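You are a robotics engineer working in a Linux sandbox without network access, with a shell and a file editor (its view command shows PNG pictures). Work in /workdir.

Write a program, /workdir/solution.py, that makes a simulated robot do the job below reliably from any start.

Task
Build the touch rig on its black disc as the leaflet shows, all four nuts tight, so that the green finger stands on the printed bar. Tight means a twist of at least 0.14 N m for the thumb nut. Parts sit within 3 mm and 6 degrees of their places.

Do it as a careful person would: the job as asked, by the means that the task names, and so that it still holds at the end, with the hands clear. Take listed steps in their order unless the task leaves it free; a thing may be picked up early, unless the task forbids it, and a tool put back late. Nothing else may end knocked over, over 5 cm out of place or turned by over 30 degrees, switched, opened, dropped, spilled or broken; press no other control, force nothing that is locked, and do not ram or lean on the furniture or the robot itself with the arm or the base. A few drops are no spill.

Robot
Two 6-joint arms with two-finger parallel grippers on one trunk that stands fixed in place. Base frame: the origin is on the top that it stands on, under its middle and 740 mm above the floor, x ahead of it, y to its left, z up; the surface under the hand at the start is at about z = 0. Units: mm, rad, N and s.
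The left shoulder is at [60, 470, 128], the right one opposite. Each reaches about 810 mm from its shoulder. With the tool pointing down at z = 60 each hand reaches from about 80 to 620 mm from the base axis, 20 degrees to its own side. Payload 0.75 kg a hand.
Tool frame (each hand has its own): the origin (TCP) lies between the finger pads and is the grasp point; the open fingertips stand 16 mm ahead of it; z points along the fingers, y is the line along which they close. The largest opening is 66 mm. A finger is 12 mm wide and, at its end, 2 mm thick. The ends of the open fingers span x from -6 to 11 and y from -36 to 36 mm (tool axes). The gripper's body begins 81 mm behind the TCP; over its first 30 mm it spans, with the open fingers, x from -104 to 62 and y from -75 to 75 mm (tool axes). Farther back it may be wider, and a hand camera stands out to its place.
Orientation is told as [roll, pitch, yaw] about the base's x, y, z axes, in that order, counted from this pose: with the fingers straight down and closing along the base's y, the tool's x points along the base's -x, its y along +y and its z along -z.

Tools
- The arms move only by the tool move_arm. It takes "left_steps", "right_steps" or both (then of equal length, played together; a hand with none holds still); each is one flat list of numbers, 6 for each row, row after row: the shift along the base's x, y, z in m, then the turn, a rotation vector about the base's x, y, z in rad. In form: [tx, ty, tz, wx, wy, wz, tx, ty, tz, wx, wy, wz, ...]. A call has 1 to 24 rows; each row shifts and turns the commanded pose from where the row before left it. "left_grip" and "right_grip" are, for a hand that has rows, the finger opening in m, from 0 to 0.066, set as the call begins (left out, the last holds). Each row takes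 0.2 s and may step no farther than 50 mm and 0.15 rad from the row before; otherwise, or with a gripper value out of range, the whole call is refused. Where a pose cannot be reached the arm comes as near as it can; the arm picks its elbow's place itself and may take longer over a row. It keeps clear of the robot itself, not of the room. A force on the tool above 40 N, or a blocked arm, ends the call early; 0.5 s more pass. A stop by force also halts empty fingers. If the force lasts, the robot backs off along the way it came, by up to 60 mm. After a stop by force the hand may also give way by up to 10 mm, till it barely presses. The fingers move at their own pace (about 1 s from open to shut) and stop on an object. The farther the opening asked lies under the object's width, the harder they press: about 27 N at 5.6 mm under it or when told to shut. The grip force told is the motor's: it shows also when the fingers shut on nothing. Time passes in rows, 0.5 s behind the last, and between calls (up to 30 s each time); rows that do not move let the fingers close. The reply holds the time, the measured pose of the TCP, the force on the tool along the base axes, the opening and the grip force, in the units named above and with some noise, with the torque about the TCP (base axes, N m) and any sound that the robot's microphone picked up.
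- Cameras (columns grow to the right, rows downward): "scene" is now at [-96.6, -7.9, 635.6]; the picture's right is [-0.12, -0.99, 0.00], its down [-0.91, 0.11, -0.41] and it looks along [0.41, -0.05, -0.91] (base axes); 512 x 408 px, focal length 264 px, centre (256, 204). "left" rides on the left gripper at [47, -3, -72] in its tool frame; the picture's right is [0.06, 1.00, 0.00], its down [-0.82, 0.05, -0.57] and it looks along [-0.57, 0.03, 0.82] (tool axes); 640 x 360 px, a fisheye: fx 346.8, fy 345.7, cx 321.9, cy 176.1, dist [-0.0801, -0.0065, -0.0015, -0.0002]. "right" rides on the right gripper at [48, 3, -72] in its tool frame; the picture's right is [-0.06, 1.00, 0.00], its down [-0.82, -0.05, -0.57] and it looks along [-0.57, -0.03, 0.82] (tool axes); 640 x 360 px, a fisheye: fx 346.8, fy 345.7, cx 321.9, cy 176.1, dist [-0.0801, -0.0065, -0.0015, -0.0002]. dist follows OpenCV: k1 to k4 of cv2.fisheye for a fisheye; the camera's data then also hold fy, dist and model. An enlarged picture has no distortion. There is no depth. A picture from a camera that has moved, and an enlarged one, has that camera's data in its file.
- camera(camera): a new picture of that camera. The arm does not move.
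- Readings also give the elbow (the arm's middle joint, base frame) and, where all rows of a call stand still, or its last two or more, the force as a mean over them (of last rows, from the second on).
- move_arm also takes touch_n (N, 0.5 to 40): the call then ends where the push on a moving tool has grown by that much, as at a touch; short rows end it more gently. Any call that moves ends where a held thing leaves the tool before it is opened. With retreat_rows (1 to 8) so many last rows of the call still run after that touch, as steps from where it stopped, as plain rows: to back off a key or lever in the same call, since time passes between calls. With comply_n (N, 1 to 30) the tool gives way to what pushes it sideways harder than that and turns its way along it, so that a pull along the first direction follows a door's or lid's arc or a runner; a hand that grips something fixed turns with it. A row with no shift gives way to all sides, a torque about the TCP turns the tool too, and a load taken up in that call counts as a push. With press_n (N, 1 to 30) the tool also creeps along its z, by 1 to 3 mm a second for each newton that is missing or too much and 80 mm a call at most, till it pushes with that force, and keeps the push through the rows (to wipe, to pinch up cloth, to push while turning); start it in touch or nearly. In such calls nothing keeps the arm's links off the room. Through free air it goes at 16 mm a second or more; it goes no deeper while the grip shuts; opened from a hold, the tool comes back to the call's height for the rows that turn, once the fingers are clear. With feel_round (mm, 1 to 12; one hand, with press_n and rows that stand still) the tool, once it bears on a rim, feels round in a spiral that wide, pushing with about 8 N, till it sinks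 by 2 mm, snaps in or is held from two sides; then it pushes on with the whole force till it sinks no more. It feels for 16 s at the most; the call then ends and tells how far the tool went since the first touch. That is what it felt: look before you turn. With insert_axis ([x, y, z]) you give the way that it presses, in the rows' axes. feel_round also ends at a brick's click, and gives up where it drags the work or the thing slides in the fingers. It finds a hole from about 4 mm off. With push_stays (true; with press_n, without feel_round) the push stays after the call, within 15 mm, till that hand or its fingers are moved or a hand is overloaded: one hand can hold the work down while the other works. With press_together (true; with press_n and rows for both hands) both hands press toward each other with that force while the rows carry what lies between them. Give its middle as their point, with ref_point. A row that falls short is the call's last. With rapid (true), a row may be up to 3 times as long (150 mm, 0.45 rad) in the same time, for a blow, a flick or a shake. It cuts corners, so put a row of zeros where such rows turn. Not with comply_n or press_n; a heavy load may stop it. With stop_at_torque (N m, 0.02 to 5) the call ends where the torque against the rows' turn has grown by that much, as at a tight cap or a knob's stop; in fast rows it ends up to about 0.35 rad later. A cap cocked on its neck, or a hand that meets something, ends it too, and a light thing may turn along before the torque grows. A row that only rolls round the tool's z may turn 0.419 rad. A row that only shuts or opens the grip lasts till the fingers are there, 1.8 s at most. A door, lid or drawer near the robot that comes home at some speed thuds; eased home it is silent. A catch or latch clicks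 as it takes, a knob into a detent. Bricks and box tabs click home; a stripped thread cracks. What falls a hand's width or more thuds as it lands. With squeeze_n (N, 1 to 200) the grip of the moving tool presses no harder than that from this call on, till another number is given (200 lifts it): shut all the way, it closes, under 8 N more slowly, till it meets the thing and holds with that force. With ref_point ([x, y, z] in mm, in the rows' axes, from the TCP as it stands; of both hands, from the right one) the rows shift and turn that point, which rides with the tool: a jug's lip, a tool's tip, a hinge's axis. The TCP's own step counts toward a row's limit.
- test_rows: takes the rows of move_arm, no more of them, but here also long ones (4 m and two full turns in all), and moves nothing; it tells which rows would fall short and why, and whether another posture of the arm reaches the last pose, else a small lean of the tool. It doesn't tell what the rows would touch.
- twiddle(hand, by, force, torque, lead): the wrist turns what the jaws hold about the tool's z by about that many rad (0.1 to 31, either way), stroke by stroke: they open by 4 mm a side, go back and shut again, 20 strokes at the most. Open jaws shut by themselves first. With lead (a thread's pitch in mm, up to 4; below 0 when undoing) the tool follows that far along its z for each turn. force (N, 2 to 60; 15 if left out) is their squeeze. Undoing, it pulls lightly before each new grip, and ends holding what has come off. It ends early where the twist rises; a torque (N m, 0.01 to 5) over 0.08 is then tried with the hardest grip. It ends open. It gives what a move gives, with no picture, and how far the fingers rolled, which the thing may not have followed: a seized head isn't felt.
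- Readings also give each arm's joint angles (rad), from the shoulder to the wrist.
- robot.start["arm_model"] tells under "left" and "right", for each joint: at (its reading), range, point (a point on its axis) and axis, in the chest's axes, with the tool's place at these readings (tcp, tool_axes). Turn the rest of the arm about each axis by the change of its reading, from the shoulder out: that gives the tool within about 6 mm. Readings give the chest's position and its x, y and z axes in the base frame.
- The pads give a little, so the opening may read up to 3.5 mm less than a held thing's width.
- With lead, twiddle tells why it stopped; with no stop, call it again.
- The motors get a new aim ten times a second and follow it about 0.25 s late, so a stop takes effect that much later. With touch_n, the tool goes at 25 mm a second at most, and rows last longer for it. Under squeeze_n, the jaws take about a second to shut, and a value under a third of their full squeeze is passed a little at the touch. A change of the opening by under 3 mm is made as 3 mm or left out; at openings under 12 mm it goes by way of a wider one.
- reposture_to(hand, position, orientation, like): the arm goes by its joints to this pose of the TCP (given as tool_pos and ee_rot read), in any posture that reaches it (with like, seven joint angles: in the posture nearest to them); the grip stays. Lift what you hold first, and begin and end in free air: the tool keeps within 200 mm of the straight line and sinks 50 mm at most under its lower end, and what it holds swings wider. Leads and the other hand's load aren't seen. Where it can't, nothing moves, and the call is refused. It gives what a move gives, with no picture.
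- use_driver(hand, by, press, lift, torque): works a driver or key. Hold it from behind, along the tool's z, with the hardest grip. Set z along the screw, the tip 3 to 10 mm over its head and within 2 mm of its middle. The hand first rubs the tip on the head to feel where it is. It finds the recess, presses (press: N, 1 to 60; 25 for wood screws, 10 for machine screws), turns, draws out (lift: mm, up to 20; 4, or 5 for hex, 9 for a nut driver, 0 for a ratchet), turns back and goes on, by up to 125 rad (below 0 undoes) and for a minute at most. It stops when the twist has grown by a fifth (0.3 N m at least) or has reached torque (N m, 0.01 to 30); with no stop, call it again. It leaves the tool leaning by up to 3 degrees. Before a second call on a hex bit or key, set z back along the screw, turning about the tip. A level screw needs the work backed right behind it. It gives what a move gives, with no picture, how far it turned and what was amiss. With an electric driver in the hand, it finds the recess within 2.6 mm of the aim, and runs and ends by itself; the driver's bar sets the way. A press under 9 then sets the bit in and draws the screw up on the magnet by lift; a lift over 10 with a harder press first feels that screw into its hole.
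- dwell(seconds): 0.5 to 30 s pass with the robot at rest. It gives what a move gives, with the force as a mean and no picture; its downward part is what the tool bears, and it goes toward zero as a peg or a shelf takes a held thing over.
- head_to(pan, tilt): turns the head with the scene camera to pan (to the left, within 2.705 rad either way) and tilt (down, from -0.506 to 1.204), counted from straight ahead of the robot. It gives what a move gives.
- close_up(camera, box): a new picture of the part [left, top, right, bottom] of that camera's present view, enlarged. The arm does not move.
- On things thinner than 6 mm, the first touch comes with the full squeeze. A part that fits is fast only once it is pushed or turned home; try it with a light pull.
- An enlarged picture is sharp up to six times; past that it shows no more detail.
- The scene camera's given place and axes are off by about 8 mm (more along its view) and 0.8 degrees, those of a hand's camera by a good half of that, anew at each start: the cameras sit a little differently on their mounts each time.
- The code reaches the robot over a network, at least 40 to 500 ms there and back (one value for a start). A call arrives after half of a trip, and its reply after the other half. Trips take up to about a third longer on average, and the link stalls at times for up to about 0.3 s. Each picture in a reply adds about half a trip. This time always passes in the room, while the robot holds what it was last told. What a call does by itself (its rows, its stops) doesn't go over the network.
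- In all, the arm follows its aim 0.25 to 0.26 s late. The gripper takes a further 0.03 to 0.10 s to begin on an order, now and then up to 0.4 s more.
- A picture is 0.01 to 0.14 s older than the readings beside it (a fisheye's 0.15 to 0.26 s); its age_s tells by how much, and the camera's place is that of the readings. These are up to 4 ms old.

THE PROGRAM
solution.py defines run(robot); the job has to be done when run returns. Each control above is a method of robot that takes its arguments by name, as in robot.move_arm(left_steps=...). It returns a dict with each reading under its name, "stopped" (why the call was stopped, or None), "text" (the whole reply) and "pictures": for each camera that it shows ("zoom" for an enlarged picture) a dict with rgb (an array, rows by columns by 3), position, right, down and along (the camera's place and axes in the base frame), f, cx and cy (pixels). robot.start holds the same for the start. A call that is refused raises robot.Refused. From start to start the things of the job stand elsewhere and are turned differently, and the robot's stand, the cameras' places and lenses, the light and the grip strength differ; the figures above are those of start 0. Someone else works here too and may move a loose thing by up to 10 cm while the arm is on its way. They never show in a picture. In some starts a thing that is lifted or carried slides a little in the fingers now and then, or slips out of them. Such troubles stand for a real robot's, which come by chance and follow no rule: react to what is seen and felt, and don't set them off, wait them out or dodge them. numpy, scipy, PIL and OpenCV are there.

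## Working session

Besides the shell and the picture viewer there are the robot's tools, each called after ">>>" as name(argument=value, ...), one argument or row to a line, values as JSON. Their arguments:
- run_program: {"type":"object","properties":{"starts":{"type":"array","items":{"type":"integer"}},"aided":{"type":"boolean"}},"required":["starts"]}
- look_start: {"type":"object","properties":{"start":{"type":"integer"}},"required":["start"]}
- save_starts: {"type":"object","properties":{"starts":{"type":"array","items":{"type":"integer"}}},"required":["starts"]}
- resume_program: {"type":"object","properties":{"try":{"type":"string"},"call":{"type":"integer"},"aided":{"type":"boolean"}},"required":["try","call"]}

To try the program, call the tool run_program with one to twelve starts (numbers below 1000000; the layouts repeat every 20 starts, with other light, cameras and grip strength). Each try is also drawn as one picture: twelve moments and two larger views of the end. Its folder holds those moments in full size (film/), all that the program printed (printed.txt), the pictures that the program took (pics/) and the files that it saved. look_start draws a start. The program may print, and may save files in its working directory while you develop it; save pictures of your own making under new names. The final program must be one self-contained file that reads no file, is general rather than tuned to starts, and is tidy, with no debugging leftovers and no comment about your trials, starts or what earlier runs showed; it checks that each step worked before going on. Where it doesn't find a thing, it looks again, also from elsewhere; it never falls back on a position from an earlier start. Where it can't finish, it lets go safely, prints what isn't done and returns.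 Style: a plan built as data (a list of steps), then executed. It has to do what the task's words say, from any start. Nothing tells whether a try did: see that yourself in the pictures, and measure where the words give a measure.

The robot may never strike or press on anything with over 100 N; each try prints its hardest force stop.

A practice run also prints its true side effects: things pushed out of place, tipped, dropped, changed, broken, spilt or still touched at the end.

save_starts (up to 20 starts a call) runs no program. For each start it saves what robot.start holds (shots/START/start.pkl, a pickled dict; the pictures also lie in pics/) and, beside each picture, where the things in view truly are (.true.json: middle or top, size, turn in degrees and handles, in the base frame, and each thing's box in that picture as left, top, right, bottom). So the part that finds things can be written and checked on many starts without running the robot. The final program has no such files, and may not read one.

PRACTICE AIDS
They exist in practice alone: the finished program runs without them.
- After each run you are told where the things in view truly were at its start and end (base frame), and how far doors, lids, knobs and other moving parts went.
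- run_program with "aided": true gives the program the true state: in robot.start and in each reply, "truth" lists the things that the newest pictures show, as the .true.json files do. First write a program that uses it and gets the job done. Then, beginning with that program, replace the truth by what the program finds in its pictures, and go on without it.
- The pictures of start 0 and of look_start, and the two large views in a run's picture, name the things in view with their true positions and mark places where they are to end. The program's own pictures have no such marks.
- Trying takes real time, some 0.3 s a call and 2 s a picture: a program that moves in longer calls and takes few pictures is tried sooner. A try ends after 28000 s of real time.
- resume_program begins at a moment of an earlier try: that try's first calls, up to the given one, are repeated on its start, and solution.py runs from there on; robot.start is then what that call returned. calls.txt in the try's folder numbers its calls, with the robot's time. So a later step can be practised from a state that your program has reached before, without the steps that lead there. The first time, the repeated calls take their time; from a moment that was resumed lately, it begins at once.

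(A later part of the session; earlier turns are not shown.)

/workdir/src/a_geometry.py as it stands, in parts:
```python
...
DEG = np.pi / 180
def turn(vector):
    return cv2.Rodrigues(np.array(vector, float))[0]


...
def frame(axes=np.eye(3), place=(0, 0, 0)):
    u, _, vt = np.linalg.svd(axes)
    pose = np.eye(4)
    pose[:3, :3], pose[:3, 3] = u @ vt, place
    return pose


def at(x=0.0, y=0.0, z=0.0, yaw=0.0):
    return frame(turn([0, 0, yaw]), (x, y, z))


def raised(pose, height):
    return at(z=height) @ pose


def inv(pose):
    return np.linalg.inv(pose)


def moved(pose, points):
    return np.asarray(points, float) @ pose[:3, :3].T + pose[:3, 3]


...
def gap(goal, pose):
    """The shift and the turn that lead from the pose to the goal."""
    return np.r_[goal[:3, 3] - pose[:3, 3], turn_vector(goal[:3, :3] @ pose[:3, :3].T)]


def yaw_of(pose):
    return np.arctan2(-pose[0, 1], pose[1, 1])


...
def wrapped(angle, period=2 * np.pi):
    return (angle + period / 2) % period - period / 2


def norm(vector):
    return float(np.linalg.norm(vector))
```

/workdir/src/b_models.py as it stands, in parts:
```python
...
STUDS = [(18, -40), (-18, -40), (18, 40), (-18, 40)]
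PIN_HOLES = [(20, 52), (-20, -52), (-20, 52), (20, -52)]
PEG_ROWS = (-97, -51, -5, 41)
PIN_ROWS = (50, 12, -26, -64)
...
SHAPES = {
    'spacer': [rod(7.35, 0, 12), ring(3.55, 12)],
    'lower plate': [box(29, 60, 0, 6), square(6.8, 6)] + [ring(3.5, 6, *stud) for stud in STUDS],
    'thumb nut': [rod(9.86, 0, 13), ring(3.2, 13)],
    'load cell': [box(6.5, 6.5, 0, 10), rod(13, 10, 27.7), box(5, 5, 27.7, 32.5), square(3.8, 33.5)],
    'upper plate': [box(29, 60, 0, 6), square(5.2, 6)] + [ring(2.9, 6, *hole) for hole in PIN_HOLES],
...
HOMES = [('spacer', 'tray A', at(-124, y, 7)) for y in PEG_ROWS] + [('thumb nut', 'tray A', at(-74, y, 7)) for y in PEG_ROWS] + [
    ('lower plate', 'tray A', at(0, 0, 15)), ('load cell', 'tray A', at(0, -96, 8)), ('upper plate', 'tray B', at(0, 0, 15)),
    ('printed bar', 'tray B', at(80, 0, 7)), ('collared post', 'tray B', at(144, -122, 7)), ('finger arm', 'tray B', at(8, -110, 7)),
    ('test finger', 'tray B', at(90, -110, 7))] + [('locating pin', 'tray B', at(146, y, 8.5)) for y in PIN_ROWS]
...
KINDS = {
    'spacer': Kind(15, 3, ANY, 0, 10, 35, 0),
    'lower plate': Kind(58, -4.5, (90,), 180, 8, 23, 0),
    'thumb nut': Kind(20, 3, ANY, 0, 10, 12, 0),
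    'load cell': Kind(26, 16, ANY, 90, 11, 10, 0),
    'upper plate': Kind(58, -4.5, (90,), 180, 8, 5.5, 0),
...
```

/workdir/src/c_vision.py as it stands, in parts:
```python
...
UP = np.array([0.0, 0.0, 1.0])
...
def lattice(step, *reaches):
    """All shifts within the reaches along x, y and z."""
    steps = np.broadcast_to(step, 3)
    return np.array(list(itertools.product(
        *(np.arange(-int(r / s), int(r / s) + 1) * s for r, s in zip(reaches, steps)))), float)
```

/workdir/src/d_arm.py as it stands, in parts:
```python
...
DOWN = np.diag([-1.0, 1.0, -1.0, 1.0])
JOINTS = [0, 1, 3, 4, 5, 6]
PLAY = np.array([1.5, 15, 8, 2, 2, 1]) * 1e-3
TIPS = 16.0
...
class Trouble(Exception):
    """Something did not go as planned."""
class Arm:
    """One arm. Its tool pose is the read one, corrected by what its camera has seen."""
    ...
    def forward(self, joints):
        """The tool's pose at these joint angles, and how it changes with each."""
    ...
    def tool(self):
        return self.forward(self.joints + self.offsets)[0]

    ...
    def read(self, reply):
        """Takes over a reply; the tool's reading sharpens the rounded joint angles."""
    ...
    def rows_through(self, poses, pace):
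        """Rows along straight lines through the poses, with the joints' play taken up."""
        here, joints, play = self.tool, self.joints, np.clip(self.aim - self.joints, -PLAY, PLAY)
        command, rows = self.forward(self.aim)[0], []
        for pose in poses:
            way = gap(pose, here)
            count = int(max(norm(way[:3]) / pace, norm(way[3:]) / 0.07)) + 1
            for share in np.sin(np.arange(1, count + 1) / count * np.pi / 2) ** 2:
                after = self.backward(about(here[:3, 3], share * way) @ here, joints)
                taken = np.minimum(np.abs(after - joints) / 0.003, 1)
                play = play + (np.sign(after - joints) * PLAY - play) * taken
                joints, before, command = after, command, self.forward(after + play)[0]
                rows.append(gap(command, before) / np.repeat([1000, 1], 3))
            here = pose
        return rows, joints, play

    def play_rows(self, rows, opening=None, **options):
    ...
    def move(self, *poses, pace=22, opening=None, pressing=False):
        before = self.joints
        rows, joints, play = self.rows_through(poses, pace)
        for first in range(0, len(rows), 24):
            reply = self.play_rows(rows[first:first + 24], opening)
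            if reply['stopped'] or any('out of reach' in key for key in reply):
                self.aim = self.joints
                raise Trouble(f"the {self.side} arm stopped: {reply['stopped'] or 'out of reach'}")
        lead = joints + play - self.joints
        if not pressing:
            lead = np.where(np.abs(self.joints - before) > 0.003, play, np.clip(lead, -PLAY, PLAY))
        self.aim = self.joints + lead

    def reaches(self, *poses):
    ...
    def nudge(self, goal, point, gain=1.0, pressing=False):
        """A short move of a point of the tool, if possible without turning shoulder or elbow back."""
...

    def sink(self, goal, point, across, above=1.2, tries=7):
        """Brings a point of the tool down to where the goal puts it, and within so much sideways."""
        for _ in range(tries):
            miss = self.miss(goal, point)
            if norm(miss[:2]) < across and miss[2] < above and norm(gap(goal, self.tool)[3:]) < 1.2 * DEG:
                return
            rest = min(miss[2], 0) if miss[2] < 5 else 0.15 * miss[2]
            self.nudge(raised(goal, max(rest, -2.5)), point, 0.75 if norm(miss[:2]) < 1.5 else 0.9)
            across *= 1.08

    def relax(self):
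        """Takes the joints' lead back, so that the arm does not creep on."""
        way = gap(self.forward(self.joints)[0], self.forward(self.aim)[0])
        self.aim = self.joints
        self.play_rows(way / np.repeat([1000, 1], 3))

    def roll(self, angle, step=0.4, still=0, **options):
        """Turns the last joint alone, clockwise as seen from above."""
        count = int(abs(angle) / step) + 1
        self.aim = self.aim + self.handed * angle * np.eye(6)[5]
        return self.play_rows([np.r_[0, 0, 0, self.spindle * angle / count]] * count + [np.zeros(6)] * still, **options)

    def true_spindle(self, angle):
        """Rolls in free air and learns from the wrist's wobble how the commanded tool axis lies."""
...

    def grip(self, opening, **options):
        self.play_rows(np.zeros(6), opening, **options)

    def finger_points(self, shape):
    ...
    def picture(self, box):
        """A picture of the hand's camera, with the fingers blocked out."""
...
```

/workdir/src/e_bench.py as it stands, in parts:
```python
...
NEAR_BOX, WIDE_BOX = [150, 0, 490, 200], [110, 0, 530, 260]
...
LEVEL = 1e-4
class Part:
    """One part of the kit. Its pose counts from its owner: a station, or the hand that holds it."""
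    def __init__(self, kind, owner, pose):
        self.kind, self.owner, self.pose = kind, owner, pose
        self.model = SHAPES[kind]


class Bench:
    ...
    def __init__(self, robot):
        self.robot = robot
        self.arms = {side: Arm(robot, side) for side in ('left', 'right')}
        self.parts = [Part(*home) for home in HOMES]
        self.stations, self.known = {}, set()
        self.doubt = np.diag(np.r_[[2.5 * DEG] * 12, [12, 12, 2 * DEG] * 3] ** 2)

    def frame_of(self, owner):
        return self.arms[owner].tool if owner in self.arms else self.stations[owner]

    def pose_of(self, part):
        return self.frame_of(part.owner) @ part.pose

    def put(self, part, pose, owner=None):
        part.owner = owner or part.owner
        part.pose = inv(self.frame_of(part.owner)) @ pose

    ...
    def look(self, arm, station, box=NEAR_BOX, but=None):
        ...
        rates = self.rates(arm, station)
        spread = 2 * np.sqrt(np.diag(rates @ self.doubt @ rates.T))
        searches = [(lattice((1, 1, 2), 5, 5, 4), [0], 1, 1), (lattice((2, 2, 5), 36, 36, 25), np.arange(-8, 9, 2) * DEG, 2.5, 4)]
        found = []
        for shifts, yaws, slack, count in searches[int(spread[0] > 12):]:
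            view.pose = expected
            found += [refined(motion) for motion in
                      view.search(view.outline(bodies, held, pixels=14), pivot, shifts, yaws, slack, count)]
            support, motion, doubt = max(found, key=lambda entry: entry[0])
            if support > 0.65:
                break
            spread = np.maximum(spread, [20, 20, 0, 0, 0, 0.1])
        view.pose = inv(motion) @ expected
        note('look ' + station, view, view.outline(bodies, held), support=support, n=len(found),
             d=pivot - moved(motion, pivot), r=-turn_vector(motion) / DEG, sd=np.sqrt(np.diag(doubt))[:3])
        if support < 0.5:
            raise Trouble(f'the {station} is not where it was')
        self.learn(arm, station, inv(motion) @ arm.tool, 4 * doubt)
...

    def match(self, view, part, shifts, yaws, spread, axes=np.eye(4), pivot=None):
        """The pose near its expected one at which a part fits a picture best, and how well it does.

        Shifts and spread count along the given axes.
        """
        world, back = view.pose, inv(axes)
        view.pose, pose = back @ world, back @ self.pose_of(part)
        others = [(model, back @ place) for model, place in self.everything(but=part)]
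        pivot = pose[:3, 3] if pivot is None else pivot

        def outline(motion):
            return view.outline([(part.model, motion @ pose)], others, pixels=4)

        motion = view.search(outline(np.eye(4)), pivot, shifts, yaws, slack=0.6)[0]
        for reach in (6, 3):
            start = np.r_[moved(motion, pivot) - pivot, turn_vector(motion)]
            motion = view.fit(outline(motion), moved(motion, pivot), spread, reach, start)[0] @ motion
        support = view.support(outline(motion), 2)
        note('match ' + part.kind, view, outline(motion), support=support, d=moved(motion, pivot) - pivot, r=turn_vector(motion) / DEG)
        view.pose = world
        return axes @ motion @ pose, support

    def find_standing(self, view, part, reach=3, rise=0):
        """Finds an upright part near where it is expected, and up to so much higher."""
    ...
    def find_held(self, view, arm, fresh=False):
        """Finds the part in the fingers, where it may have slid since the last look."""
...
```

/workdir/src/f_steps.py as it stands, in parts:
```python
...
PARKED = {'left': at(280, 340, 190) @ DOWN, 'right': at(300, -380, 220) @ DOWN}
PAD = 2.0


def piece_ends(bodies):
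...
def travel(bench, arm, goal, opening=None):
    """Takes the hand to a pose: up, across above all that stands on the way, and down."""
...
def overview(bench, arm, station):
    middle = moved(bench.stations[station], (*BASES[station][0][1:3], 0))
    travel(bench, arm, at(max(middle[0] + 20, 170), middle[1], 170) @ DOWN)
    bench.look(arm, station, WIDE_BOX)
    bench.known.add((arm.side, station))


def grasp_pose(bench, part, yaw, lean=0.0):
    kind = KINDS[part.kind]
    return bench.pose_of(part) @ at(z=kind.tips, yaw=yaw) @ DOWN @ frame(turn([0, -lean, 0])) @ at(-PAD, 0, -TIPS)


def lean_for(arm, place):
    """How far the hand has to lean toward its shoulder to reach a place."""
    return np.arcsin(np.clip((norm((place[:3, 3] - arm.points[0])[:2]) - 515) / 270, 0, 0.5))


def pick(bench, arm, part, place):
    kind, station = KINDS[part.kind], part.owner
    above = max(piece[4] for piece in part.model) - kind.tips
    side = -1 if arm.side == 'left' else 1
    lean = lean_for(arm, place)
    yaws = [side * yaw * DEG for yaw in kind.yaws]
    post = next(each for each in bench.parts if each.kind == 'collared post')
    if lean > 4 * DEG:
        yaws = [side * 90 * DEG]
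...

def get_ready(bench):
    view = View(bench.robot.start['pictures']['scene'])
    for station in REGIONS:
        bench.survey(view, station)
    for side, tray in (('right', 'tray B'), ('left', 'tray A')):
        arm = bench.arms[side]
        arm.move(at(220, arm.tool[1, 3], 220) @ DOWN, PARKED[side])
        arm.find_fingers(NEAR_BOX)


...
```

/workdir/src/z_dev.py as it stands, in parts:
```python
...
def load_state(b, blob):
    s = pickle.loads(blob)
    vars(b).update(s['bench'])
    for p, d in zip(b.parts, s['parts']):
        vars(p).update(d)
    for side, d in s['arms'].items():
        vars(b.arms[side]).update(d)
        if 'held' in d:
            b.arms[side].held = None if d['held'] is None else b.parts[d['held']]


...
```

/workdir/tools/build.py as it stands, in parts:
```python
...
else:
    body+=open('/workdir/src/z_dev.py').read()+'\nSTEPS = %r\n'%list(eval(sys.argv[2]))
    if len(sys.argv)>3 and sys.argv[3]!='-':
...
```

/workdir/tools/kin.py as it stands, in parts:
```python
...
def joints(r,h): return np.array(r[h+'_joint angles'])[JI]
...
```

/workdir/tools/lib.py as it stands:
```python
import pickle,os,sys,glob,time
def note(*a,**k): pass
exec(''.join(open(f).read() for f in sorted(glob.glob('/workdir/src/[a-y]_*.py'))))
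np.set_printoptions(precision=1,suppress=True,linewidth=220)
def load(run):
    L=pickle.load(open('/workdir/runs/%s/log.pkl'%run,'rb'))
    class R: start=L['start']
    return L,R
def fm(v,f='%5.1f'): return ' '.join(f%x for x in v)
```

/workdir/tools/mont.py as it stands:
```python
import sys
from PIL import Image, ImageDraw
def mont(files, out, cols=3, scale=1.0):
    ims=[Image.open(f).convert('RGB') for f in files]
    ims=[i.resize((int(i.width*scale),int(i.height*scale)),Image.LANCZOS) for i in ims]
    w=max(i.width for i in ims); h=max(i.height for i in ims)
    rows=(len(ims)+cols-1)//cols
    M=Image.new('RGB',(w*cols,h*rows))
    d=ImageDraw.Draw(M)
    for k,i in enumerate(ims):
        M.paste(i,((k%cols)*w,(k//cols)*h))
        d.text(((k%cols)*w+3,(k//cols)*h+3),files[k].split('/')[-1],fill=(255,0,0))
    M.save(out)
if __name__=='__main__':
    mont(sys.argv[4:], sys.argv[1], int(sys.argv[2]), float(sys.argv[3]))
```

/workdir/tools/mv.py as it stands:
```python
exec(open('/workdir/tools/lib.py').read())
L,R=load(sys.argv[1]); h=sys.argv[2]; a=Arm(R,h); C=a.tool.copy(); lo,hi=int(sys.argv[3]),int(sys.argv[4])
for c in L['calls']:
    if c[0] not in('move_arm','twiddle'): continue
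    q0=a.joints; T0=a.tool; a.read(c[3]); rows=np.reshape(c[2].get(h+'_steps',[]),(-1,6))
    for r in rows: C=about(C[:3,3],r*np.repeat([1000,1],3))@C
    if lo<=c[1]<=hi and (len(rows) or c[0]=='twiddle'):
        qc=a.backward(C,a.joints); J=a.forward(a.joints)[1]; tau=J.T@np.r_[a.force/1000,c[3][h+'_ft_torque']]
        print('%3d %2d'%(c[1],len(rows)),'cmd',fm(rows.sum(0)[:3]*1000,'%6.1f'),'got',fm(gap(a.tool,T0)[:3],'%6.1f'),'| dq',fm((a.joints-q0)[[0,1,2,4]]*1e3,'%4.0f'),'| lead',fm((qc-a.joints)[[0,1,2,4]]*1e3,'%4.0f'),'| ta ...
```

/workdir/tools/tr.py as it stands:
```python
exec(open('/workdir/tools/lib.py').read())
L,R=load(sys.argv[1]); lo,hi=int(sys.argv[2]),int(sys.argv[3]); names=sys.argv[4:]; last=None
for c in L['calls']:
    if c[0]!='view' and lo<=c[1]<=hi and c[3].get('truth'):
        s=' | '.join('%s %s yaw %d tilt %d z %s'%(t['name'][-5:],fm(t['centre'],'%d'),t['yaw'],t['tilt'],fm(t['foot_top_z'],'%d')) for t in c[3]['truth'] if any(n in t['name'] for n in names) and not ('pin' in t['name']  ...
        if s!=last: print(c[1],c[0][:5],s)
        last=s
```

```bash
cd /workdir
python3 - <<'E'
p='src/d_arm.py'; s=open(p).read()
s=s.replace("PLAY = np.array([1.5, 15, 8, 2, 2, 1]) * 1e-3","PLAY = np.array([2, 16, 7, 2, 2.5, 1.5]) * 1e-3")
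s=s.replace("self.tool, self.joints, np.clip(self.aim - self.joints, -PLAY, PLAY)","self.tool, self.joints, self.aim - self.joints")
s=s.replace("""            count = int(max(norm(way[:3]) / pace, norm(way[3:]) / 0.07)) + 1
""","""            length = norm(way[:3])
            count = int(max(length / pace, np.sqrt(0.8 * length), norm(way[3:]) / 0.07)) + 1
            if length > 2.5:
                play = np.clip(play, -PLAY, PLAY)
""")
s=s.replace("play, np.clip(lead, -PLAY, PLAY))","play, np.clip(lead, -PLAY - 0.008, PLAY + 0.008))")
i=s.index("    def sink("); j=s.index("    def relax(")
s=s[:i]+'''    def sink(self, goal, point, across, above=1.2, askew=1.2 * DEG):
        """Brings a point of the tool down to where the goal puts it, and tells how far off it is."""
        for _ in range(6):
            miss, turned = self.miss(goal, point), gap(goal, self.tool)[3:]
            true = norm(miss[:2]) < across and norm(turned[:2]) < 1.2 * DEG and abs(turned[2]) < askew
            if miss[2] < (above if true else -1):
                break
            rest = min(miss[2], 0) if miss[2] < 5 else 0.2 * miss[2]
            self.nudge(raised(goal, rest), point, 0.7 if norm(miss[:2]) < 1.5 else 0.9)
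            across *= 1.08
        return norm(self.miss(goal, point)[:2])

    def press(self, depth):
        """Commands the tool straight down, on top of the lead that it has."""
        step = np.r_[0, 0, -depth, 0, 0, 0]
        self.aim = self.aim + np.linalg.lstsq(self.forward(self.aim)[1], step, rcond=None)[0]
        self.play_rows(step / 1000)

'''+s[j:]
s=s.replace('''    def grip(self, opening, **options):
        self.play_rows(np.zeros(6), opening, **options)
''','''    def grip(self, opening, squeeze=200):
        self.play_rows(np.zeros(6), opening, squeeze_n=squeeze)
''')
open(p,'w').write(s)

p='src/b_models.py'; s=open(p).read()
i=s.index("HOMES = "); j=s.index("Kind = ")
s=s[:i]+'''HOMES = {
    'spacer': ('tray A', [at(-124, y, 7) for y in PEG_ROWS]),
    'lower plate': ('tray A', [at(0, 0, 15)]),
    'thumb nut': ('tray A', [at(-74, y, 7) for y in PEG_ROWS]),
    'load cell': ('tray A', [at(0, -96, 8)]),
    'upper plate': ('tray B', [at(0, 0, 15)]),
    'printed bar': ('tray B', [at(80, 0, 7)]),
    'locating pin': ('tray B', [at(146, y, 8.5) for y in PIN_ROWS]),
    'collared post': ('tray B', [at(144, -122, 7)]),
    'finger arm': ('tray B', [at(8, -110, 7)]),
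    'test finger': ('tray B', [at(90, -110, 7)]),
}

'''+s[j:]
open(p,'w').write(s)

p='src/e_bench.py'; s=open(p).read()
s=s.replace("self.parts = [Part(*home) for home in HOMES]","self.parts = [Part(kind, tray, pose) for kind, (tray, poses) in HOMES.items() for pose in poses]")
s=s.replace('''    def frame_of(self, owner):''','''    def part(self, kind, number=0):
        return [part for part in self.parts if part.kind == kind][number]

    def frame_of(self, owner):''')
s=s.replace("""            support, motion, doubt = max(found, key=lambda entry: entry[0])
            if support > 0.65:""","""            support, motion, doubt = max(found, key=lambda entry: entry[0] + 0.1 * (entry is found[0]))
            if support > 0.65:""")
open(p,'w').write(s)

p='src/f_steps.py'; s=open(p).read()
i=s.index("def pick(")
s=s[:i]+'''def locate(bench, arm, part):
    if not bench.find_standing(bench.look(arm, part.owner), part):
        raise Trouble(f'the {part.kind} is not where it was')


def take_hold(bench, arm, part, yaws, lean=0.0):
    """Grips a standing part, with the first of the hand's yaws that the arm reaches."""
    kind = KINDS[part.kind]
    above = part.height - kind.tips

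    def grasp(yaw, height):
        return raised(grasp_pose(bench, part, yaw, lean), height)

    travel(bench, arm, grasp(yaws[0], above + 22), kind.width + 10)
    yaw = next((yaw for yaw in yaws if arm.reaches(grasp(yaw, above + 22), grasp(yaw, -6))), None)
    if yaw is None:
        raise Trouble(f'the {part.kind} is out of reach')
    if yaw != yaws[0]:
        arm.move(grasp(yaw, above + 30), grasp(yaw, above + 18))
    locate(bench, arm, part)
    arm.sink(grasp(yaw, above + 4), TIPS * UP, 1.5, 3)
    arm.sink(grasp(yaw, 0), TIPS * UP, 0.8)
    arm.grip(0)
    note('grip', opening=arm.opening, off=gap(grasp(yaw, 0), arm.tool)[:3], yaw=yaw / DEG, lean=lean / DEG)
    if abs(arm.opening - kind.width + 1.5) > 3:
        raise Trouble(f'the fingers missed the {part.kind}')
    bench.put(part, bench.pose_of(part), arm.side)
    arm.held, arm.held_yaw = part, yaw
    bench.find_held(arm.picture(NEAR_BOX), arm, fresh=True)
    note('held', at=part.pose[:3, 3], up=part.pose[:3, 2] / DEG)


def let_go(bench, arm, pose):
    """Opens the fingers and lifts the hand off the part, which is expected to end at the pose."""
    part, kind = arm.held, KINDS[arm.held.kind]
    arm.grip(kind.width + 12)
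    bench.put(part, pose, 'disc')
    arm.held = None
    arm.move(raised(arm.tool, part.height - kind.tips + 15), pace=8)


def pick(bench, arm, part, place):
    kind = KINDS[part.kind]
    lean, yaws = lean_for(arm, place), (90,)
    if part.kind == 'locating pin' and norm(gap(bench.pose_of(bench.part('collared post')), bench.pose_of(part))[:2]) < 90:
        lean = -22 * DEG
    elif lean < 4 * DEG or 90 not in kind.yaws:
        lean, yaws = 0, kind.yaws
    take_hold(bench, arm, part, arm.handed * DEG * np.array(yaws), lean)
    arm.move(raised(arm.tool, kind.lift + 6), pace=5)


def seat_pose(bench, arm, place):
    """The tool's pose that brings the held part to a place, turned as suits the hand."""
    part, kind = arm.held, KINDS[arm.held.kind]
    spare = wrapped(yaw_of(place @ inv(part.pose)) - yaw_of(bench.stations['disc']) - arm.held_yaw)
    part.pose = part.pose @ at(yaw=spare - wrapped(spare, kind.period * DEG) if kind.period else spare)
    return place @ inv(part.pose)


def place_of(bench, step):
    return (bench.stations['disc'] if step.on == 'disc' else bench.pose_of(bench.part(step.on))) @ step.place


class Seating:
    """The way of a held part down to its place."""

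    def __init__(self, bench, arm, step):
        self.bench, self.arm, self.step = bench, arm, step
        self.part, self.kind = bench.part(step.kind, step.number), KINDS[step.kind]

    def goal(self, height):
        return raised(seat_pose(self.bench, self.arm, place_of(self.bench, self.step)), height)

    @property
    def miss(self):
        return gap(self.bench.pose_of(self.part), place_of(self.bench, self.step))

    @property
    def height(self):
        return self.miss[2]

    def look(self):
        bench, arm = self.bench, self.arm
        loose = bench.part(self.step.on) if self.step.on in ('printed bar', 'finger arm') else None
        view = bench.look(arm, 'disc')
        if loose and not bench.find_standing(view, loose):
            raise Trouble(f'the {loose.kind} has moved')
        if not bench.find_held(view, arm):
            raise Trouble(f'the {self.part.kind} is not seen in the fingers')
        note('seen', d=self.miss[:3], r=self.miss[3:] / DEG, F=arm.force)

    def approach(self):
        travel(self.bench, self.arm, self.goal(self.kind.depth + 24))
        self.look()
        self.arm.sink(self.goal(self.kind.depth + 9), self.part.pose[:3, 3], 1.5, 3)

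    def align(self, gate):
        """Brings the part exactly over its place, a little above the gate's height."""
        askew = (0.35 if self.kind.period == 180 else 1.2) * DEG
        for allowed in (0.6, 0.7, 0.8, 1.0):
            self.look()
            off = self.arm.sink(self.goal(gate + 2.5), self.part.pose[:3, 3], 0.4, askew=askew)
            note('aligned', d=self.miss[:3], r=self.miss[3:] / DEG, F=self.arm.force)
            if off < allowed:
                return
            self.rise(gate)
        raise Trouble(f'the hand does not come to rest over the place of the {self.part.kind}')

    def rise(self, gate):
        self.arm.move(self.goal(gate + 14), self.goal(gate + 9), pace=6)

    def push(self, down_to=0.0):
        """Lowers the part until it is there or blocked."""
        stalls = 0
        while self.height > down_to + 1.2 and stalls < 2:
            before = self.height
            if stalls:
                self.arm.press(3)
            else:
                self.arm.nudge(self.goal(max(before - 6, down_to - 0.5)), self.part.pose[:3, 3], 0.6, pressing=True)
            stalls = stalls + 1 if before - self.height < 1.5 else 0
            note('push', d=self.miss[:3], r=self.miss[3:] / DEG, F=self.arm.force)

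    def feel(self):
        reply = self.arm.play_rows(np.zeros(12), press_n=6, feel_round=2, insert_axis=[0, 0, -1])
        self.arm.aim = self.arm.joints
        note('felt', x=reply['stopped'])

    def release(self, rise=0):
        """Lets go, and looks whether the part has come to its place or is up to so much higher."""
        let_go(self.bench, self.arm, place_of(self.bench, self.step))
        seen = self.bench.find_standing(self.bench.look(self.arm, 'disc', but=self.part), self.part, rise=rise)
        note('PLACED ' + self.part.kind, d=self.miss[:3], r=self.miss[3:] / DEG, seen=seen)
        if not seen:
            raise Trouble(f'the {self.part.kind} is not seen at its place')


def fetch(bench, arm, step):
    seating = Seating(bench, arm, step)
    if arm.held is None:
        if (arm.side, seating.part.owner) not in bench.known:
            overview(bench, arm, seating.part.owner)
        pick(bench, arm, seating.part, place_of(bench, step))
    seating.approach()
    return seating


# ---------------------------------------------------------------- the steps

def plug(bench, arm, step):
    """Puts a part onto a peg or into a hole, feeling for the fit where it is blocked."""
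    seating = fetch(bench, arm, step)
    gate = seating.kind.depth
    for attempt in range(5):
        seating.align(gate)
        seating.push()
        seating.look()
        if seating.height > 1.5 and attempt % 2 == 0:
            seating.feel()
            seating.push()
            seating.look()
        if seating.height < 1.8:
            return seating.release()
        gate = seating.height
        seating.rise(gate)
    raise Trouble(f'the {step.kind} does not go in')


def lay(bench, arm, step):
    """Lays a part down loosely."""
    seating = fetch(bench, arm, step)
    seating.align(-0.5)
    seating.release()


def stir_bar(bench, arm):
    """Moves the bar in small circles on its plate, so that hanging pins find their holes."""
    bar, plate = bench.part('printed bar'), bench.part('upper plate')
    take_hold(bench, arm, bar, [arm.handed * 90 * DEG])
    middle = raised(seat_pose(bench, arm, bench.pose_of(plate) @ at(z=6)), 0)
    arm.relax()
    arm.nudge(raised(middle, arm.tool[2, 3] - middle[2, 3]), bar.pose[:3, 3])
    angle = np.linspace(0, 6 * np.pi, 25)
    spiral = 2.0 * np.sin(angle / 6)[:, None] * np.c_[np.cos(angle), np.sin(angle)]
    arm.play_rows(np.c_[np.diff(spiral, axis=0) / 1000, np.zeros((24, 4))])
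    note('stirred', d=gap(bench.pose_of(bar), bench.pose_of(plate))[:3], F=arm.force)
    let_go(bench, arm, bench.pose_of(plate) @ at(z=6))
    locate(bench, arm, bar)


def drop_pin(bench, arm, step):
    """Starts a pin in its hole and lets it slide home: a push on it would tip the loose stack."""
    seating = fetch(bench, arm, step)
    gate, pin = seating.kind.depth, seating.part
    arm.grip(0, squeeze=1)
    for _ in range(4):
        seating.align(gate)
        seating.push(gate - 3.5)
        seating.look()
        if seating.height < gate - 2:
            break
        seating.rise(gate)
    else:
        raise Trouble('the pin does not go in')
    seating.release(rise=10)
    for _ in range(3):
        if seating.height < 1.5:
            return
        watch = arm.tool
        stir_bar(bench, arm)
        travel(bench, arm, watch)
        bench.put(pin, place_of(bench, step))
        bench.find_standing(bench.look(arm, 'disc', but=pin), pin, rise=10)
        note('PIN', d=seating.miss[:3])
    raise Trouble('the pin does not slide home')


def tighten(bench, arm, step):
    """Runs a nut down in whole turns of the wrist, then slowly on to well over the twist asked."""
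    nut = bench.part(step.kind, step.number)

    def grasp():
        middle = bench.pose_of(nut)[:3, 3]
        return at(*middle[:2], 33.5 + 0.3 * (middle[2] - 28) + TIPS, yaw_of(arm.tool)) @ DOWN

    def turn_left():
        view = bench.look(arm, 'disc', but=nut)
        pose, support = bench.match(view, nut, lattice(0.5, 0, 0, 3), [0], [0.1, 0.1, 3, LEVEL, LEVEL, LEVEL])
        if support < 0.5:
            raise Trouble('the nut is not seen on its stud')
        height = pose[2, 3] - step.place[2, 3]
        nut.pose = raised(step.place, height)
        note('nut', up=height, miss=arm.miss(grasp(), TIPS * UP), tilt=gap(grasp(), arm.tool)[3:5] / DEG)
        return height / PITCH * 2 * np.pi

    travel(bench, arm, raised(grasp(), 36), 28)
    arm.roll(0.3 - arm.wound)
    arm.true_spindle(-3)
    turn_left()
    arm.sink(raised(grasp(), 15), TIPS * UP, 1.5, 3)
    arm.sink(raised(grasp(), 1), TIPS * UP, 0.8)
    arm.relax()
    for _ in range(12):
        left = turn_left()
        for _ in range(4):
            miss = arm.miss(grasp(), TIPS * UP)
            if norm(miss[:2]) < 1 and abs(miss[2]) < 1.8:
                break
            arm.nudge(grasp(), TIPS * UP, 0.8)
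            if abs(miss[2]) > 1.5:
                arm.relax()
        arm.grip(0)
        if left > 0.5:
            arm.roll(min(left - 0.3, STROKE - arm.wound), stop_at_torque=0.2)
        twists = [0.0, arm.twist]
        while arm.wound < STROKE - 0.1 and np.mean(twists[-2:]) < TIGHT:
            arm.roll(0.35 if twists[-1] < 0.1 else 0.12, still=2)
            twists.append(arm.twist)
        note('stroke', twists=np.array(twists), w=arm.opening, miss=arm.miss(grasp(), TIPS * UP))
        arm.grip(28)
        if np.mean(twists[-2:]) >= TIGHT and turn_left() < 2 * np.pi:
            arm.move(raised(arm.tool, 30), pace=8, opening=32)
            arm.roll(arm.joints[0] * arm.handed ** 2 - arm.wound)
            return
        arm.roll((-STROKE - arm.wound) / 2)
        arm.true_spindle(-STROKE - arm.wound)
    raise Trouble('the nut does not get tight')


def draw_out(bench, arm, step):
    """Draws the finger arm, by its square hole, away from the robot's shoulder to where it can be gripped."""
    part = bench.part(step.kind)

    def hook(point):
        return at(*point, yaw=arm.handed * 90 * DEG) @ DOWN @ frame(turn([0, 20 * DEG, 0])) @ at(-PAD, 0, -TIPS)

    def hole(aside, height):
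        return hook(moved(bench.pose_of(part), (33, 0, part.height + height)) + [0, aside, 0])

    for deeper in (0, 1.5, 3, 3):
        if bench.pose_of(part)[1, 3] > -305:
            return
        travel(bench, arm, hole(30, 45), 30)
        locate(bench, arm, part)
        arm.move(hole(15, 30), opening=0)
        aside = next((aside for aside in (0, 3, 6, 9) if arm.reaches(hole(aside - 1, 8), hole(aside - 1, -5))), None)
        if aside is None:
            raise Trouble(f'the {part.kind} is out of reach')
        arm.sink(hole(aside, 9), TIPS * UP, 1.5, 3)
        depth = max(2.5 - aside, 0) + deeper
        arm.sink(hole(aside, -depth), TIPS * UP, 2.5, 0.7 + deeper)
        note('hook', aside=aside, miss=arm.miss(hole(aside, -depth), TIPS * UP), F=arm.force)
        end = hook(moved(bench.stations[step.on] @ step.place, (0, 0, part.height - depth)))
        arm.move(hole(aside + 35, -depth), pace=5)
        note('hook', miss=arm.miss(hole(aside + 35, -depth), TIPS * UP), F=arm.force)
        arm.move(end, pace=5)
        note('hook', miss=arm.miss(end, TIPS * UP), F=arm.force)
        arm.move(raised(end, 30), pace=8)
        travel(bench, arm, at(*end[:2, 3] - [0, 25], 130) @ DOWN, 66)
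        view = bench.look(arm, step.on, WIDE_BOX, but=part)
        pose, support = bench.match(view, part, lattice(2, 40, 50, 0) + [20, 35, 0], np.arange(-15, 100, 3) * DEG,
                                    [50, 50, 0.05, LEVEL, LEVEL, 1], slack=2)
        if support < 0.5:
            raise Trouble(f'the {part.kind} is not seen')
        bench.put(part, pose)
    raise Trouble(f'the {part.kind} does not come out')


# ---------------------------------------------------------------- the plan

Step = namedtuple('Step', 'action kind number hand on place')

PLAN = (
    [Step(plug, 'spacer', i, 'left', 'disc', at(*stud, 10)) for i, stud in enumerate(STUDS)]
    + [Step(plug, 'lower plate', 0, 'left', 'disc', at(z=22))]
    + [Step(plug, 'thumb nut', i, 'left', 'disc', at(*stud, 33)) for i, stud in enumerate(STUDS)]
    + [Step(tighten, 'thumb nut', i, 'left' if y > 0 else 'right', 'disc', at(x, y, 28)) for i, (x, y) in enumerate(STUDS)]
    + [Step(plug, 'load cell', 0, 'left', 'lower plate', at(z=-4)),
       Step(plug, 'upper plate', 0, 'right', 'load cell', at(z=28)),
       Step(lay, 'printed bar', 0, 'right', 'upper plate', at(z=6))]
    + [Step(drop_pin, 'locating pin', i, 'right', 'printed bar', at(*hole, -5.5)) for i, hole in enumerate(PIN_HOLES)]
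    + [Step(plug, 'collared post', 0, 'right', 'disc', at(66, 0, 10)),
       Step(draw_out, 'finger arm', 0, 'right', 'tray B', at(75, -20, 7)),
       Step(plug, 'finger arm', 0, 'right', 'collared post', at(-33, 0, 94)),
       Step(plug, 'test finger', 0, 'right', 'finger arm', at(-33, 0, -23))]
)


'''+s[s.index("def get_ready"):]
s=s.replace("PAD = 2.0\n","PAD = 2.0\nPITCH, STROKE, TIGHT = 1.0, 2.7, 0.27\n")
s=s.replace("arm.roll(arm.joints[0] * arm.handed ** 2 - arm.wound)","arm.roll(-arm.wound)")
open(p,'w').write(s)
p='src/e_bench.py'; s=open(p).read()
s=s.replace("        self.model = SHAPES[kind]\n","        self.model = SHAPES[kind]\n        self.height = max(piece[4] for piece in self.model)\n")
s=s.replace("axes=np.eye(4), pivot=None):","axes=np.eye(4), pivot=None, slack=0.6):").replace("yaws, slack=0.6)[0]","yaws, slack)[0]")
open(p,'w').write(s)
E
python3 tools/build.py dev "range(15,24)" 022_start2 14; python3 - <<'E'
exec(open('/workdir/tools/lib.py').read())
L,R=load('020_start2'); print([Arm(R,h).handed for h in ('left','right')])
E
```

```text
resume at call 360
[np.float64(-1.0), np.float64(1.0)]
```

```bash
cd /workdir && python3 - <<'E'
p='src/z_dev.py'; s=open(p).read()
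s=s.replace("    for p, d in zip(b.parts, s['parts']):","    b.parts = [Part(d['kind'], d['owner'], d['pose']) for d in s['parts']]\n    for p, d in zip(b.parts, s['parts']):")
open(p,'w').write(s)
E
python3 tools/build.py dev "range(15,24)" 022_start2 14
```

```text
resume at call 360
```

>>> resume_program(
  try="022_start2",
  call=360,
  aided=true,
)

```text
start 2: the program ran to its end; ended at 726 s after 200 calls; force stops 0; side effects: fr arm is still touched; picture: runs/024_start2/film.png
truly, at the start (base frame, mm): rig base disc middle [197.0, -33.0, 23.0], turned -84.0 degrees; spacer middle [89.0, 279.0, 13.0], turned -87.0 degrees; spacer middle [91.0, 233.0, 13.0], turned -87.0 degrees; spacer middle [93.0, 187.0, 13.0], turned -87.0 degrees; spacer middle [95.0, 141.0, 13.0], turned -87.0 degrees; lower plate middle [215.0, 244.0, 18.0], turned -87.0 degrees; load cell middle [219.0, 148.0, 25.0], turned -87.0 degrees; upper plate middle [72.0, -242.0, 18.0], turned -90.0 degrees; printed bar middle [152.0, -242.0, 21.0], turned -90.0 degrees; locating pin middle [218.0, -192.0, 22.0], turned -90.0 degrees; locating pin middle [218.0, -230.0, 22.0], turned -90.0 degrees; locating pin middle [218.0, -268.0, 22.0], turned -90.0 degrees; locating pin middle [218.0, -306.0, 22.0], turned -90.0 degrees; collared post middle [216.0, -364.0, 67.0], turned -90.0 degrees; finger arm middle [80.0, -352.0, 17.0], turned -90.0 degrees; test finger middle [162.0, -352.0, 40.0], turned -90.0 degrees
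truly, at the end (base frame, mm): rig base disc middle [197.0, -33.0, 23.0], turned -85.0 degrees; spacer middle [175.0, 5.0, 16.0], turned -85.0 degrees; spacer middle [183.0, -75.0, 16.0], turned -86.0 degrees; lower plate middle [198.0, -34.0, 25.0], turned -85.0 degrees; load cell middle [198.0, -33.0, 35.0], turned -84.0 degrees; upper plate middle [198.0, -33.0, 49.0], turned -85.0 degrees; printed bar middle [198.0, -34.0, 67.0], turned -84.0 degrees; locating pin middle [213.0, 20.0, 61.0], turned -85.0 degrees; locating pin middle [183.0, -87.0, 61.0], turned -81.0 degrees; locating pin middle [223.0, -84.0, 61.0], turned -84.0 degrees; collared post middle [263.0, -27.0, 70.0], turned -85.0 degrees; finger arm middle [140.0, -245.0, 108.0], turned -176.0 degrees; test finger middle [169.0, -334.0, 40.0], turned -92.0 degrees; thumb nut middle [139.0, 280.0, 14.0], turned -87.0 degrees; thumb nut middle [141.0, 234.0, 14.0], turned -87.0 degrees; thumb nut middle [143.0, 188.0, 14.0], turned -87.0 degrees
FAILED 560 Trouble('the finger arm is not seen')
done [15, 16, 17, 18, 19, 20] calls 560 cpu 18
```

```bash
cd /workdir; grep -vE "look disc|match |look tray" runs/024_start2/notes.txt | cut -c1-150
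```

```text
360 0s STEP 15 printed bar cpu=0.45
369 463s grip opening=11.30 off=[-0.42 -0.21 0.79] yaw=90.00 lean=0.00
370 463s held at=[1.94 0.04 30.2] up=[-0.24 0.00 -57.3]
373 470s seen d=[-0.54 -2.40 14.2] r=[-0.85 0.00 0.12] F=[0.90 1.50 4.2]
375 472s seen d=[-0.19 -0.45 10.0] r=[-0.60 -0.03 0.26] F=[0.80 3.1 3.9]
377 475s aligned d=[0.69 -0.02 0.46] r=[0.14 -0.04 -0.20] F=[1.50 3.0 3.0]
379 477s seen d=[-0.59 -0.08 6.7] r=[-0.01 0.08 -0.07] F=[1.00 5.9 3.2]
382 480s aligned d=[-0.46 -0.06 3.0] r=[-0.07 0.11 -0.11] F=[0.30 1.60 2.60]
385 483s PLACED printed bar d=[-0.82 -0.83 -0.00] r=[-0.00 -0.00 -0.03] seen=True
385 483s STEP 16 locating pin cpu=2.41
395 499s grip opening=10.60 off=[0.03 0.58 1.34] yaw=0.00 lean=0.00
396 499s held at=[2.82 -0.11 33.2] up=[-0.33 0.31 -57.3]
400 508s seen d=[3.7 -0.35 31.4] r=[-0.47 -0.92 0.67] F=[1.00 2.80 3.8]
403 511s seen d=[-0.99 -2.07 22.0] r=[-0.49 -0.00 -0.08] F=[-0.30 -2.80 2.50]
405 513s aligned d=[-0.08 0.08 18.4] r=[0.11 -0.07 -0.28] F=[1.90 4.9 3.8]
406 515s push d=[1.40 -0.05 15.8] r=[0.24 -0.13 -0.45] F=[0.70 2.90 5.1]
407 516s push d=[1.23 -0.36 13.3] r=[0.21 -0.06 -0.49] F=[0.90 3.4 5.0]
408 517s push d=[1.14 -0.47 12.9] r=[0.17 -0.05 -0.49] F=[1.90 3.0 5.5]
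409 517s seen d=[1.19 -0.63 13.1] r=[0.20 -0.30 -0.44] F=[1.90 3.0 5.5]
412 520s PLACED locating pin d=[0.48 -0.41 -0.58] r=[0.25 0.50 -0.00] seen=True
412 520s STEP 17 locating pin cpu=4.89
421 534s grip opening=10.60 off=[0.55 -0.04 0.06] yaw=0.00 lean=0.00
422 534s held at=[2.10 -0.05 34.4] up=[0.05 0.02 -57.3]
425 541s seen d=[2.64 -0.37 33.2] r=[-0.71 -1.53 -0.09] F=[1.20 2.20 5.2]
428 544s seen d=[-0.31 -0.90 24.4] r=[-0.24 -0.27 -0.15] F=[-0.50 -0.60 1.90]
433 549s aligned d=[0.31 -0.95 16.9] r=[-0.29 0.03 -0.08] F=[-2.70 -4.6 1.80]
435 551s seen d=[0.52 0.69 26.4] r=[0.12 -0.07 -0.07] F=[0.10 2.70 4.4]
438 555s aligned d=[0.08 -0.87 17.0] r=[0.05 -0.02 0.06] F=[1.30 -0.30 3.7]
440 557s seen d=[-0.55 0.46 26.0] r=[0.08 0.24 -0.01] F=[1.00 2.70 5.6]
442 560s aligned d=[-0.28 -0.77 15.7] r=[-0.14 0.10 0.05] F=[1.80 3.9 3.6]
444 562s seen d=[0.88 0.85 25.9] r=[0.20 -0.33 0.12] F=[0.40 -0.60 4.2]
446 565s aligned d=[0.28 -0.44 16.9] r=[-0.01 -0.06 -0.13] F=[1.00 2.80 4.2]
447 566s push d=[0.19 -0.25 13.9] r=[0.03 -0.06 -0.15] F=[0.70 2.10 4.6]
448 567s push d=[0.13 -1.01 12.6] r=[-0.04 0.02 -0.22] F=[0.80 0.50 5.0]
449 567s seen d=[0.55 -1.10 12.5] r=[-0.13 -0.13 -0.11] F=[0.80 0.50 5.0]
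452 570s PLACED locating pin d=[0.39 0.27 -0.86] r=[-0.23 0.37 0.00] seen=True
452 570s STEP 18 locating pin cpu=8.98
460 582s grip opening=10.60 off=[0.45 0.27 0.84] yaw=0.00 lean=0.00
461 582s held at=[2.32 -0.04 33.6] up=[-0.17 0.13 -57.3]
465 591s seen d=[3.3 -0.79 28.5] r=[-1.08 -1.85 0.61] F=[1.20 3.8 4.3]
468 594s seen d=[0.14 -0.81 22.3] r=[-0.70 0.12 -0.11] F=[-0.30 1.20 3.3]
472 598s aligned d=[0.39 -0.33 17.1] r=[-0.41 0.13 -0.19] F=[-1.60 -6.7 0.80]
473 599s push d=[0.27 -0.57 13.1] r=[-0.30 0.11 -0.23] F=[0.50 2.70 3.9]
474 599s seen d=[0.43 -0.32 13.1] r=[-0.31 -0.05 -0.27] F=[0.50 2.70 3.9]
477 602s PLACED locating pin d=[0.30 -0.30 -0.51] r=[0.22 0.30 -0.00] seen=True
477 602s STEP 19 locating pin cpu=11.53
486 618s grip opening=10.60 off=[0.00 -0.46 0.16] yaw=90.00 lean=-22.00
487 618s held at=[-4.8 0.16 33.0] up=[21.3 -0.26 -53.2]
491 626s seen d=[-0.62 1.22 29.9] r=[-0.33 0.08 -0.06] F=[1.40 2.70 4.6]
494 629s seen d=[-1.12 0.19 22.7] r=[0.07 0.02 -0.13] F=[0.00 -0.10 1.40]
500 635s aligned d=[-0.25 -0.76 18.4] r=[0.02 -0.10 -0.16] F=[-2.70 -5.8 1.60]
502 637s seen d=[1.05 0.48 24.8] r=[0.23 -0.13 -0.18] F=[1.10 3.8 2.30]
506 642s aligned d=[-0.04 0.18 18.3] r=[0.19 -0.18 -0.03] F=[1.30 3.9 3.6]
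507 643s push d=[-0.30 -0.14 14.1] r=[0.18 -0.13 0.07] F=[2.10 2.70 4.9]
508 644s push d=[-0.27 -0.33 12.9] r=[0.24 -0.07 0.06] F=[0.10 2.50 4.5]
509 644s seen d=[0.08 -0.13 13.2] r=[0.44 -0.08 0.08] F=[0.10 2.50 4.5]
512 647s PLACED locating pin d=[0.32 0.18 -1.52] r=[-0.17 0.31 -0.00] seen=True
512 647s STEP 20 collared post cpu=14.52
522 664s grip opening=13.10 off=[-0.10 0.32 0.48] yaw=0.00 lean=0.00
523 664s held at=[2.45 0.49 115.4] up=[-0.03 -0.28 -57.3]
527 674s seen d=[1.37 -4.4 32.7] r=[-2.02 1.01 0.56] F=[9.7 18.7 3.9]
528 674s seen d=[0.88 -4.7 32.2] r=[-2.03 1.24 0.57] F=[9.7 18.7 3.9]
534 680s aligned d=[-0.44 -0.21 27.6] r=[0.20 -0.01 -0.10] F=[1.90 3.1 -4.0]
535 681s push d=[-0.64 -0.20 23.4] r=[0.28 -0.01 -0.10] F=[7.9 16.6 4.1]
536 682s push d=[-1.07 0.04 20.5] r=[0.46 -0.08 0.06] F=[6.4 14.2 3.4]
537 684s push d=[-0.93 -0.35 15.6] r=[0.48 -0.10 0.06] F=[6.9 17.3 3.4]
538 685s push d=[-1.07 -0.26 11.1] r=[0.57 -0.13 0.25] F=[5.5 14.5 2.30]
539 686s push d=[-0.88 -0.12 6.3] r=[0.74 -0.19 0.23] F=[6.8 15.5 2.30]
540 687s push d=[-1.15 -0.00 0.77] r=[0.92 -0.19 0.05] F=[7.7 16.2 1.70]
541 687s seen d=[0.04 0.92 1.26] r=[1.34 -0.55 0.12] F=[7.7 16.2 1.70]
544 691s PLACED collared post d=[0.15 0.01 0.00] r=[0.14 0.03 -0.31] seen=True
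544 691s STEP 21 finger arm cpu=16.71
554 707s hook aside=0 miss=[-0.56 -0.16 0.04] F=[0.00 0.70 8.6]
555 709s hook miss=[-0.96 -2.73 -0.62] F=[-1.80 -15.3 7.4]
556 713s hook miss=[-2.99 -3.2 0.00] F=[-9.3 -17.6 9.9]
560 726s FAILED Traceback (most recent call last):
  File "solution.py", line 1317, in run
    do_step(bench, step)
    ~~~~~~~^^^^^^^^^^^^^
  File "solution.py", line 1228, in do_step
    step.action(bench, arm, step)
    ~~~~~~~~~~~^^^^^^^^^^^^^^^^^^
  File "solution.py", line 1186, in draw_out
    raise Trouble(f'the {part.kind} is not seen')
<run_path>.Trouble: the finger arm is not seen
```

```bash
cd /workdir && python3 tools/tr.py 024_start2 545 560 "finger" "board"; python3 tools/mv.py 024_start2 right 545 560 | cut -c1-110; ls runs/024_start2/o05[4-6]*; python3 tools/mont.py /tmp/m.png 3 0.8 runs/024_start2/o0528.jpg runs/024_start2/o0544.jpg $(ls runs/024_start2/o054[5-9].jpg) runs/024_start2/o0560.jpg runs/024_start2/o0512.jpg runs/024_start2/o0452.jpg
```

```text
545 move_ r arm 81 -351 17 yaw -90 tilt 0 z 7 27 | inger 163 -351 40 yaw -90 tilt 0 z 7 73 | board 131 -279 17 yaw -90 tilt 0 z 0 33
547 close r arm 81 -351 17 yaw -90 tilt 0 z 7 27 | inger 163 -351 40 yaw -90 tilt 0 z 7 73 | board 131 -279 17 yaw -90 tilt 0 z 0 33 | board 160 212 9 yaw -87 tilt 0 z 0 18
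555 move_ r arm 81 -323 22 yaw -89 tilt 29 z 7 37 | inger 163 -351 40 yaw -90 tilt 0 z 7 73 | board 131 -279 17 yaw -90 tilt 0 z 0 33 | board 160 212 9 yaw -87 tilt 0 z 0 18
556 move_ r arm 111 -268 23 yaw -88 tilt 30 z 7 39 | inger 168 -338 40 yaw -92 tilt 0 z 7 73 | board 139 -264 17 yaw -92 tilt 0 z 0 33 | board 160 212 9 yaw -87 tilt 0 z 0 18
557 move_ r arm 117 -257 51 yaw -90 tilt 28 z 36 65 | inger 169 -334 40 yaw -92 tilt 0 z 7 73 | board 140 -261 17 yaw -92 tilt 0 z 0 33 | board 160 212 9 yaw -87 tilt 0 z 0 18
558 move_ r arm 140 -243 119 yaw -176 tilt 7 z 106 132 | inger 169 -334 40 yaw -92 tilt 0 z 7 73 | board 140 -261 17 yaw -92 tilt 0 z 0 33 | board 160 212 9 yaw -87 tilt 0 z 0 18
559 move_ r arm 140 -244 108 yaw -176 tilt 8 z 94 122 | inger 169 -334 40 yaw -92 tilt 0 z 7 73 | board 140 -261 17 yaw -92 tilt 0 z 0 33 | board 160 212 9 yaw -87 tilt 0 z 0 18
560 close r arm 140 -245 108 yaw -176 tilt 8 z 94 122 | inger 169 -334 40 yaw -92 tilt 0 z 7 73 | board 140 -261 17 yaw -92 tilt 0 z 0 33 | board 160 212 9 yaw -87 tilt 0 z 0 18
545 24 cmd -157.2 -289.3   -8.9 got -156.0 -287.5   11.8 | dq  148 -858 1028  187 | lead    2   20   54  -36 |
546  8 cmd    0.3    0.5  -84.3 got   -1.2   -1.8  -79.9 | dq    5  110  200 -293 | lead   -3   74   33  -60 |
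548  5 cmd    0.5   -9.2  -26.6 got    1.7   -9.7  -27.3 | dq   17   21   87 -119 | lead    2   86   25  -64 |
550  5 cmd   -0.9  -13.0  -15.2 got   -2.7  -12.8  -15.5 | dq   -7    0   66  -61 | lead   -7   88   25  -76 |
551  2 cmd    0.6   -1.4   -4.9 got    0.3    0.2   -3.4 | dq   -2   -1   11  -25 | lead  -11  101   24  -75 |
552  2 cmd   -0.0   -0.4   -1.0 got    0.5   -0.8   -1.2 | dq   -3    1    4   -5 | lead   -8  103   23  -74 |
553  3 cmd    0.1   -0.2   -8.7 got    0.8   -0.1   -8.9 | dq   -7   27   15  -44 | lead   -2  106   20  -73 |
554  2 cmd   -1.0   -0.1   -3.0 got   -0.2   -0.6   -3.0 | dq   -0   13    3  -10 | lead    5  108   18  -74 |
555  8 cmd    1.2   39.6    1.8 got   -0.1   32.2   -0.7 | dq   50  115 -108    9 | lead   -3   95   -4  -59 |
556 14 cmd   35.8   57.4   -0.4 got   31.4   55.1    0.5 | dq  -62  180 -219   40 | lead   -7   81  -13  -51 |
557  5 cmd    3.3    5.1   37.6 got    5.4    9.1   29.0 | dq   -4  -66  -51   73 | lead   -6   41    2  -30 |
558 24 cmd   -5.2  -34.1   67.1 got   -2.4  -28.1   72.9 | dq -117 -424   99   20 | lead  -48   -4   67  -72 |
559  3 cmd    0.4    0.5  -14.6 got   -0.7   -0.9  -10.3 | dq    3   21   20  -23 | lead  -50   21   65  -84 |
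runs/024_start2/o0541.jpg
runs/024_start2/o0544.jpg
runs/024_start2/o0547.jpg
runs/024_start2/o0560.jpg
```

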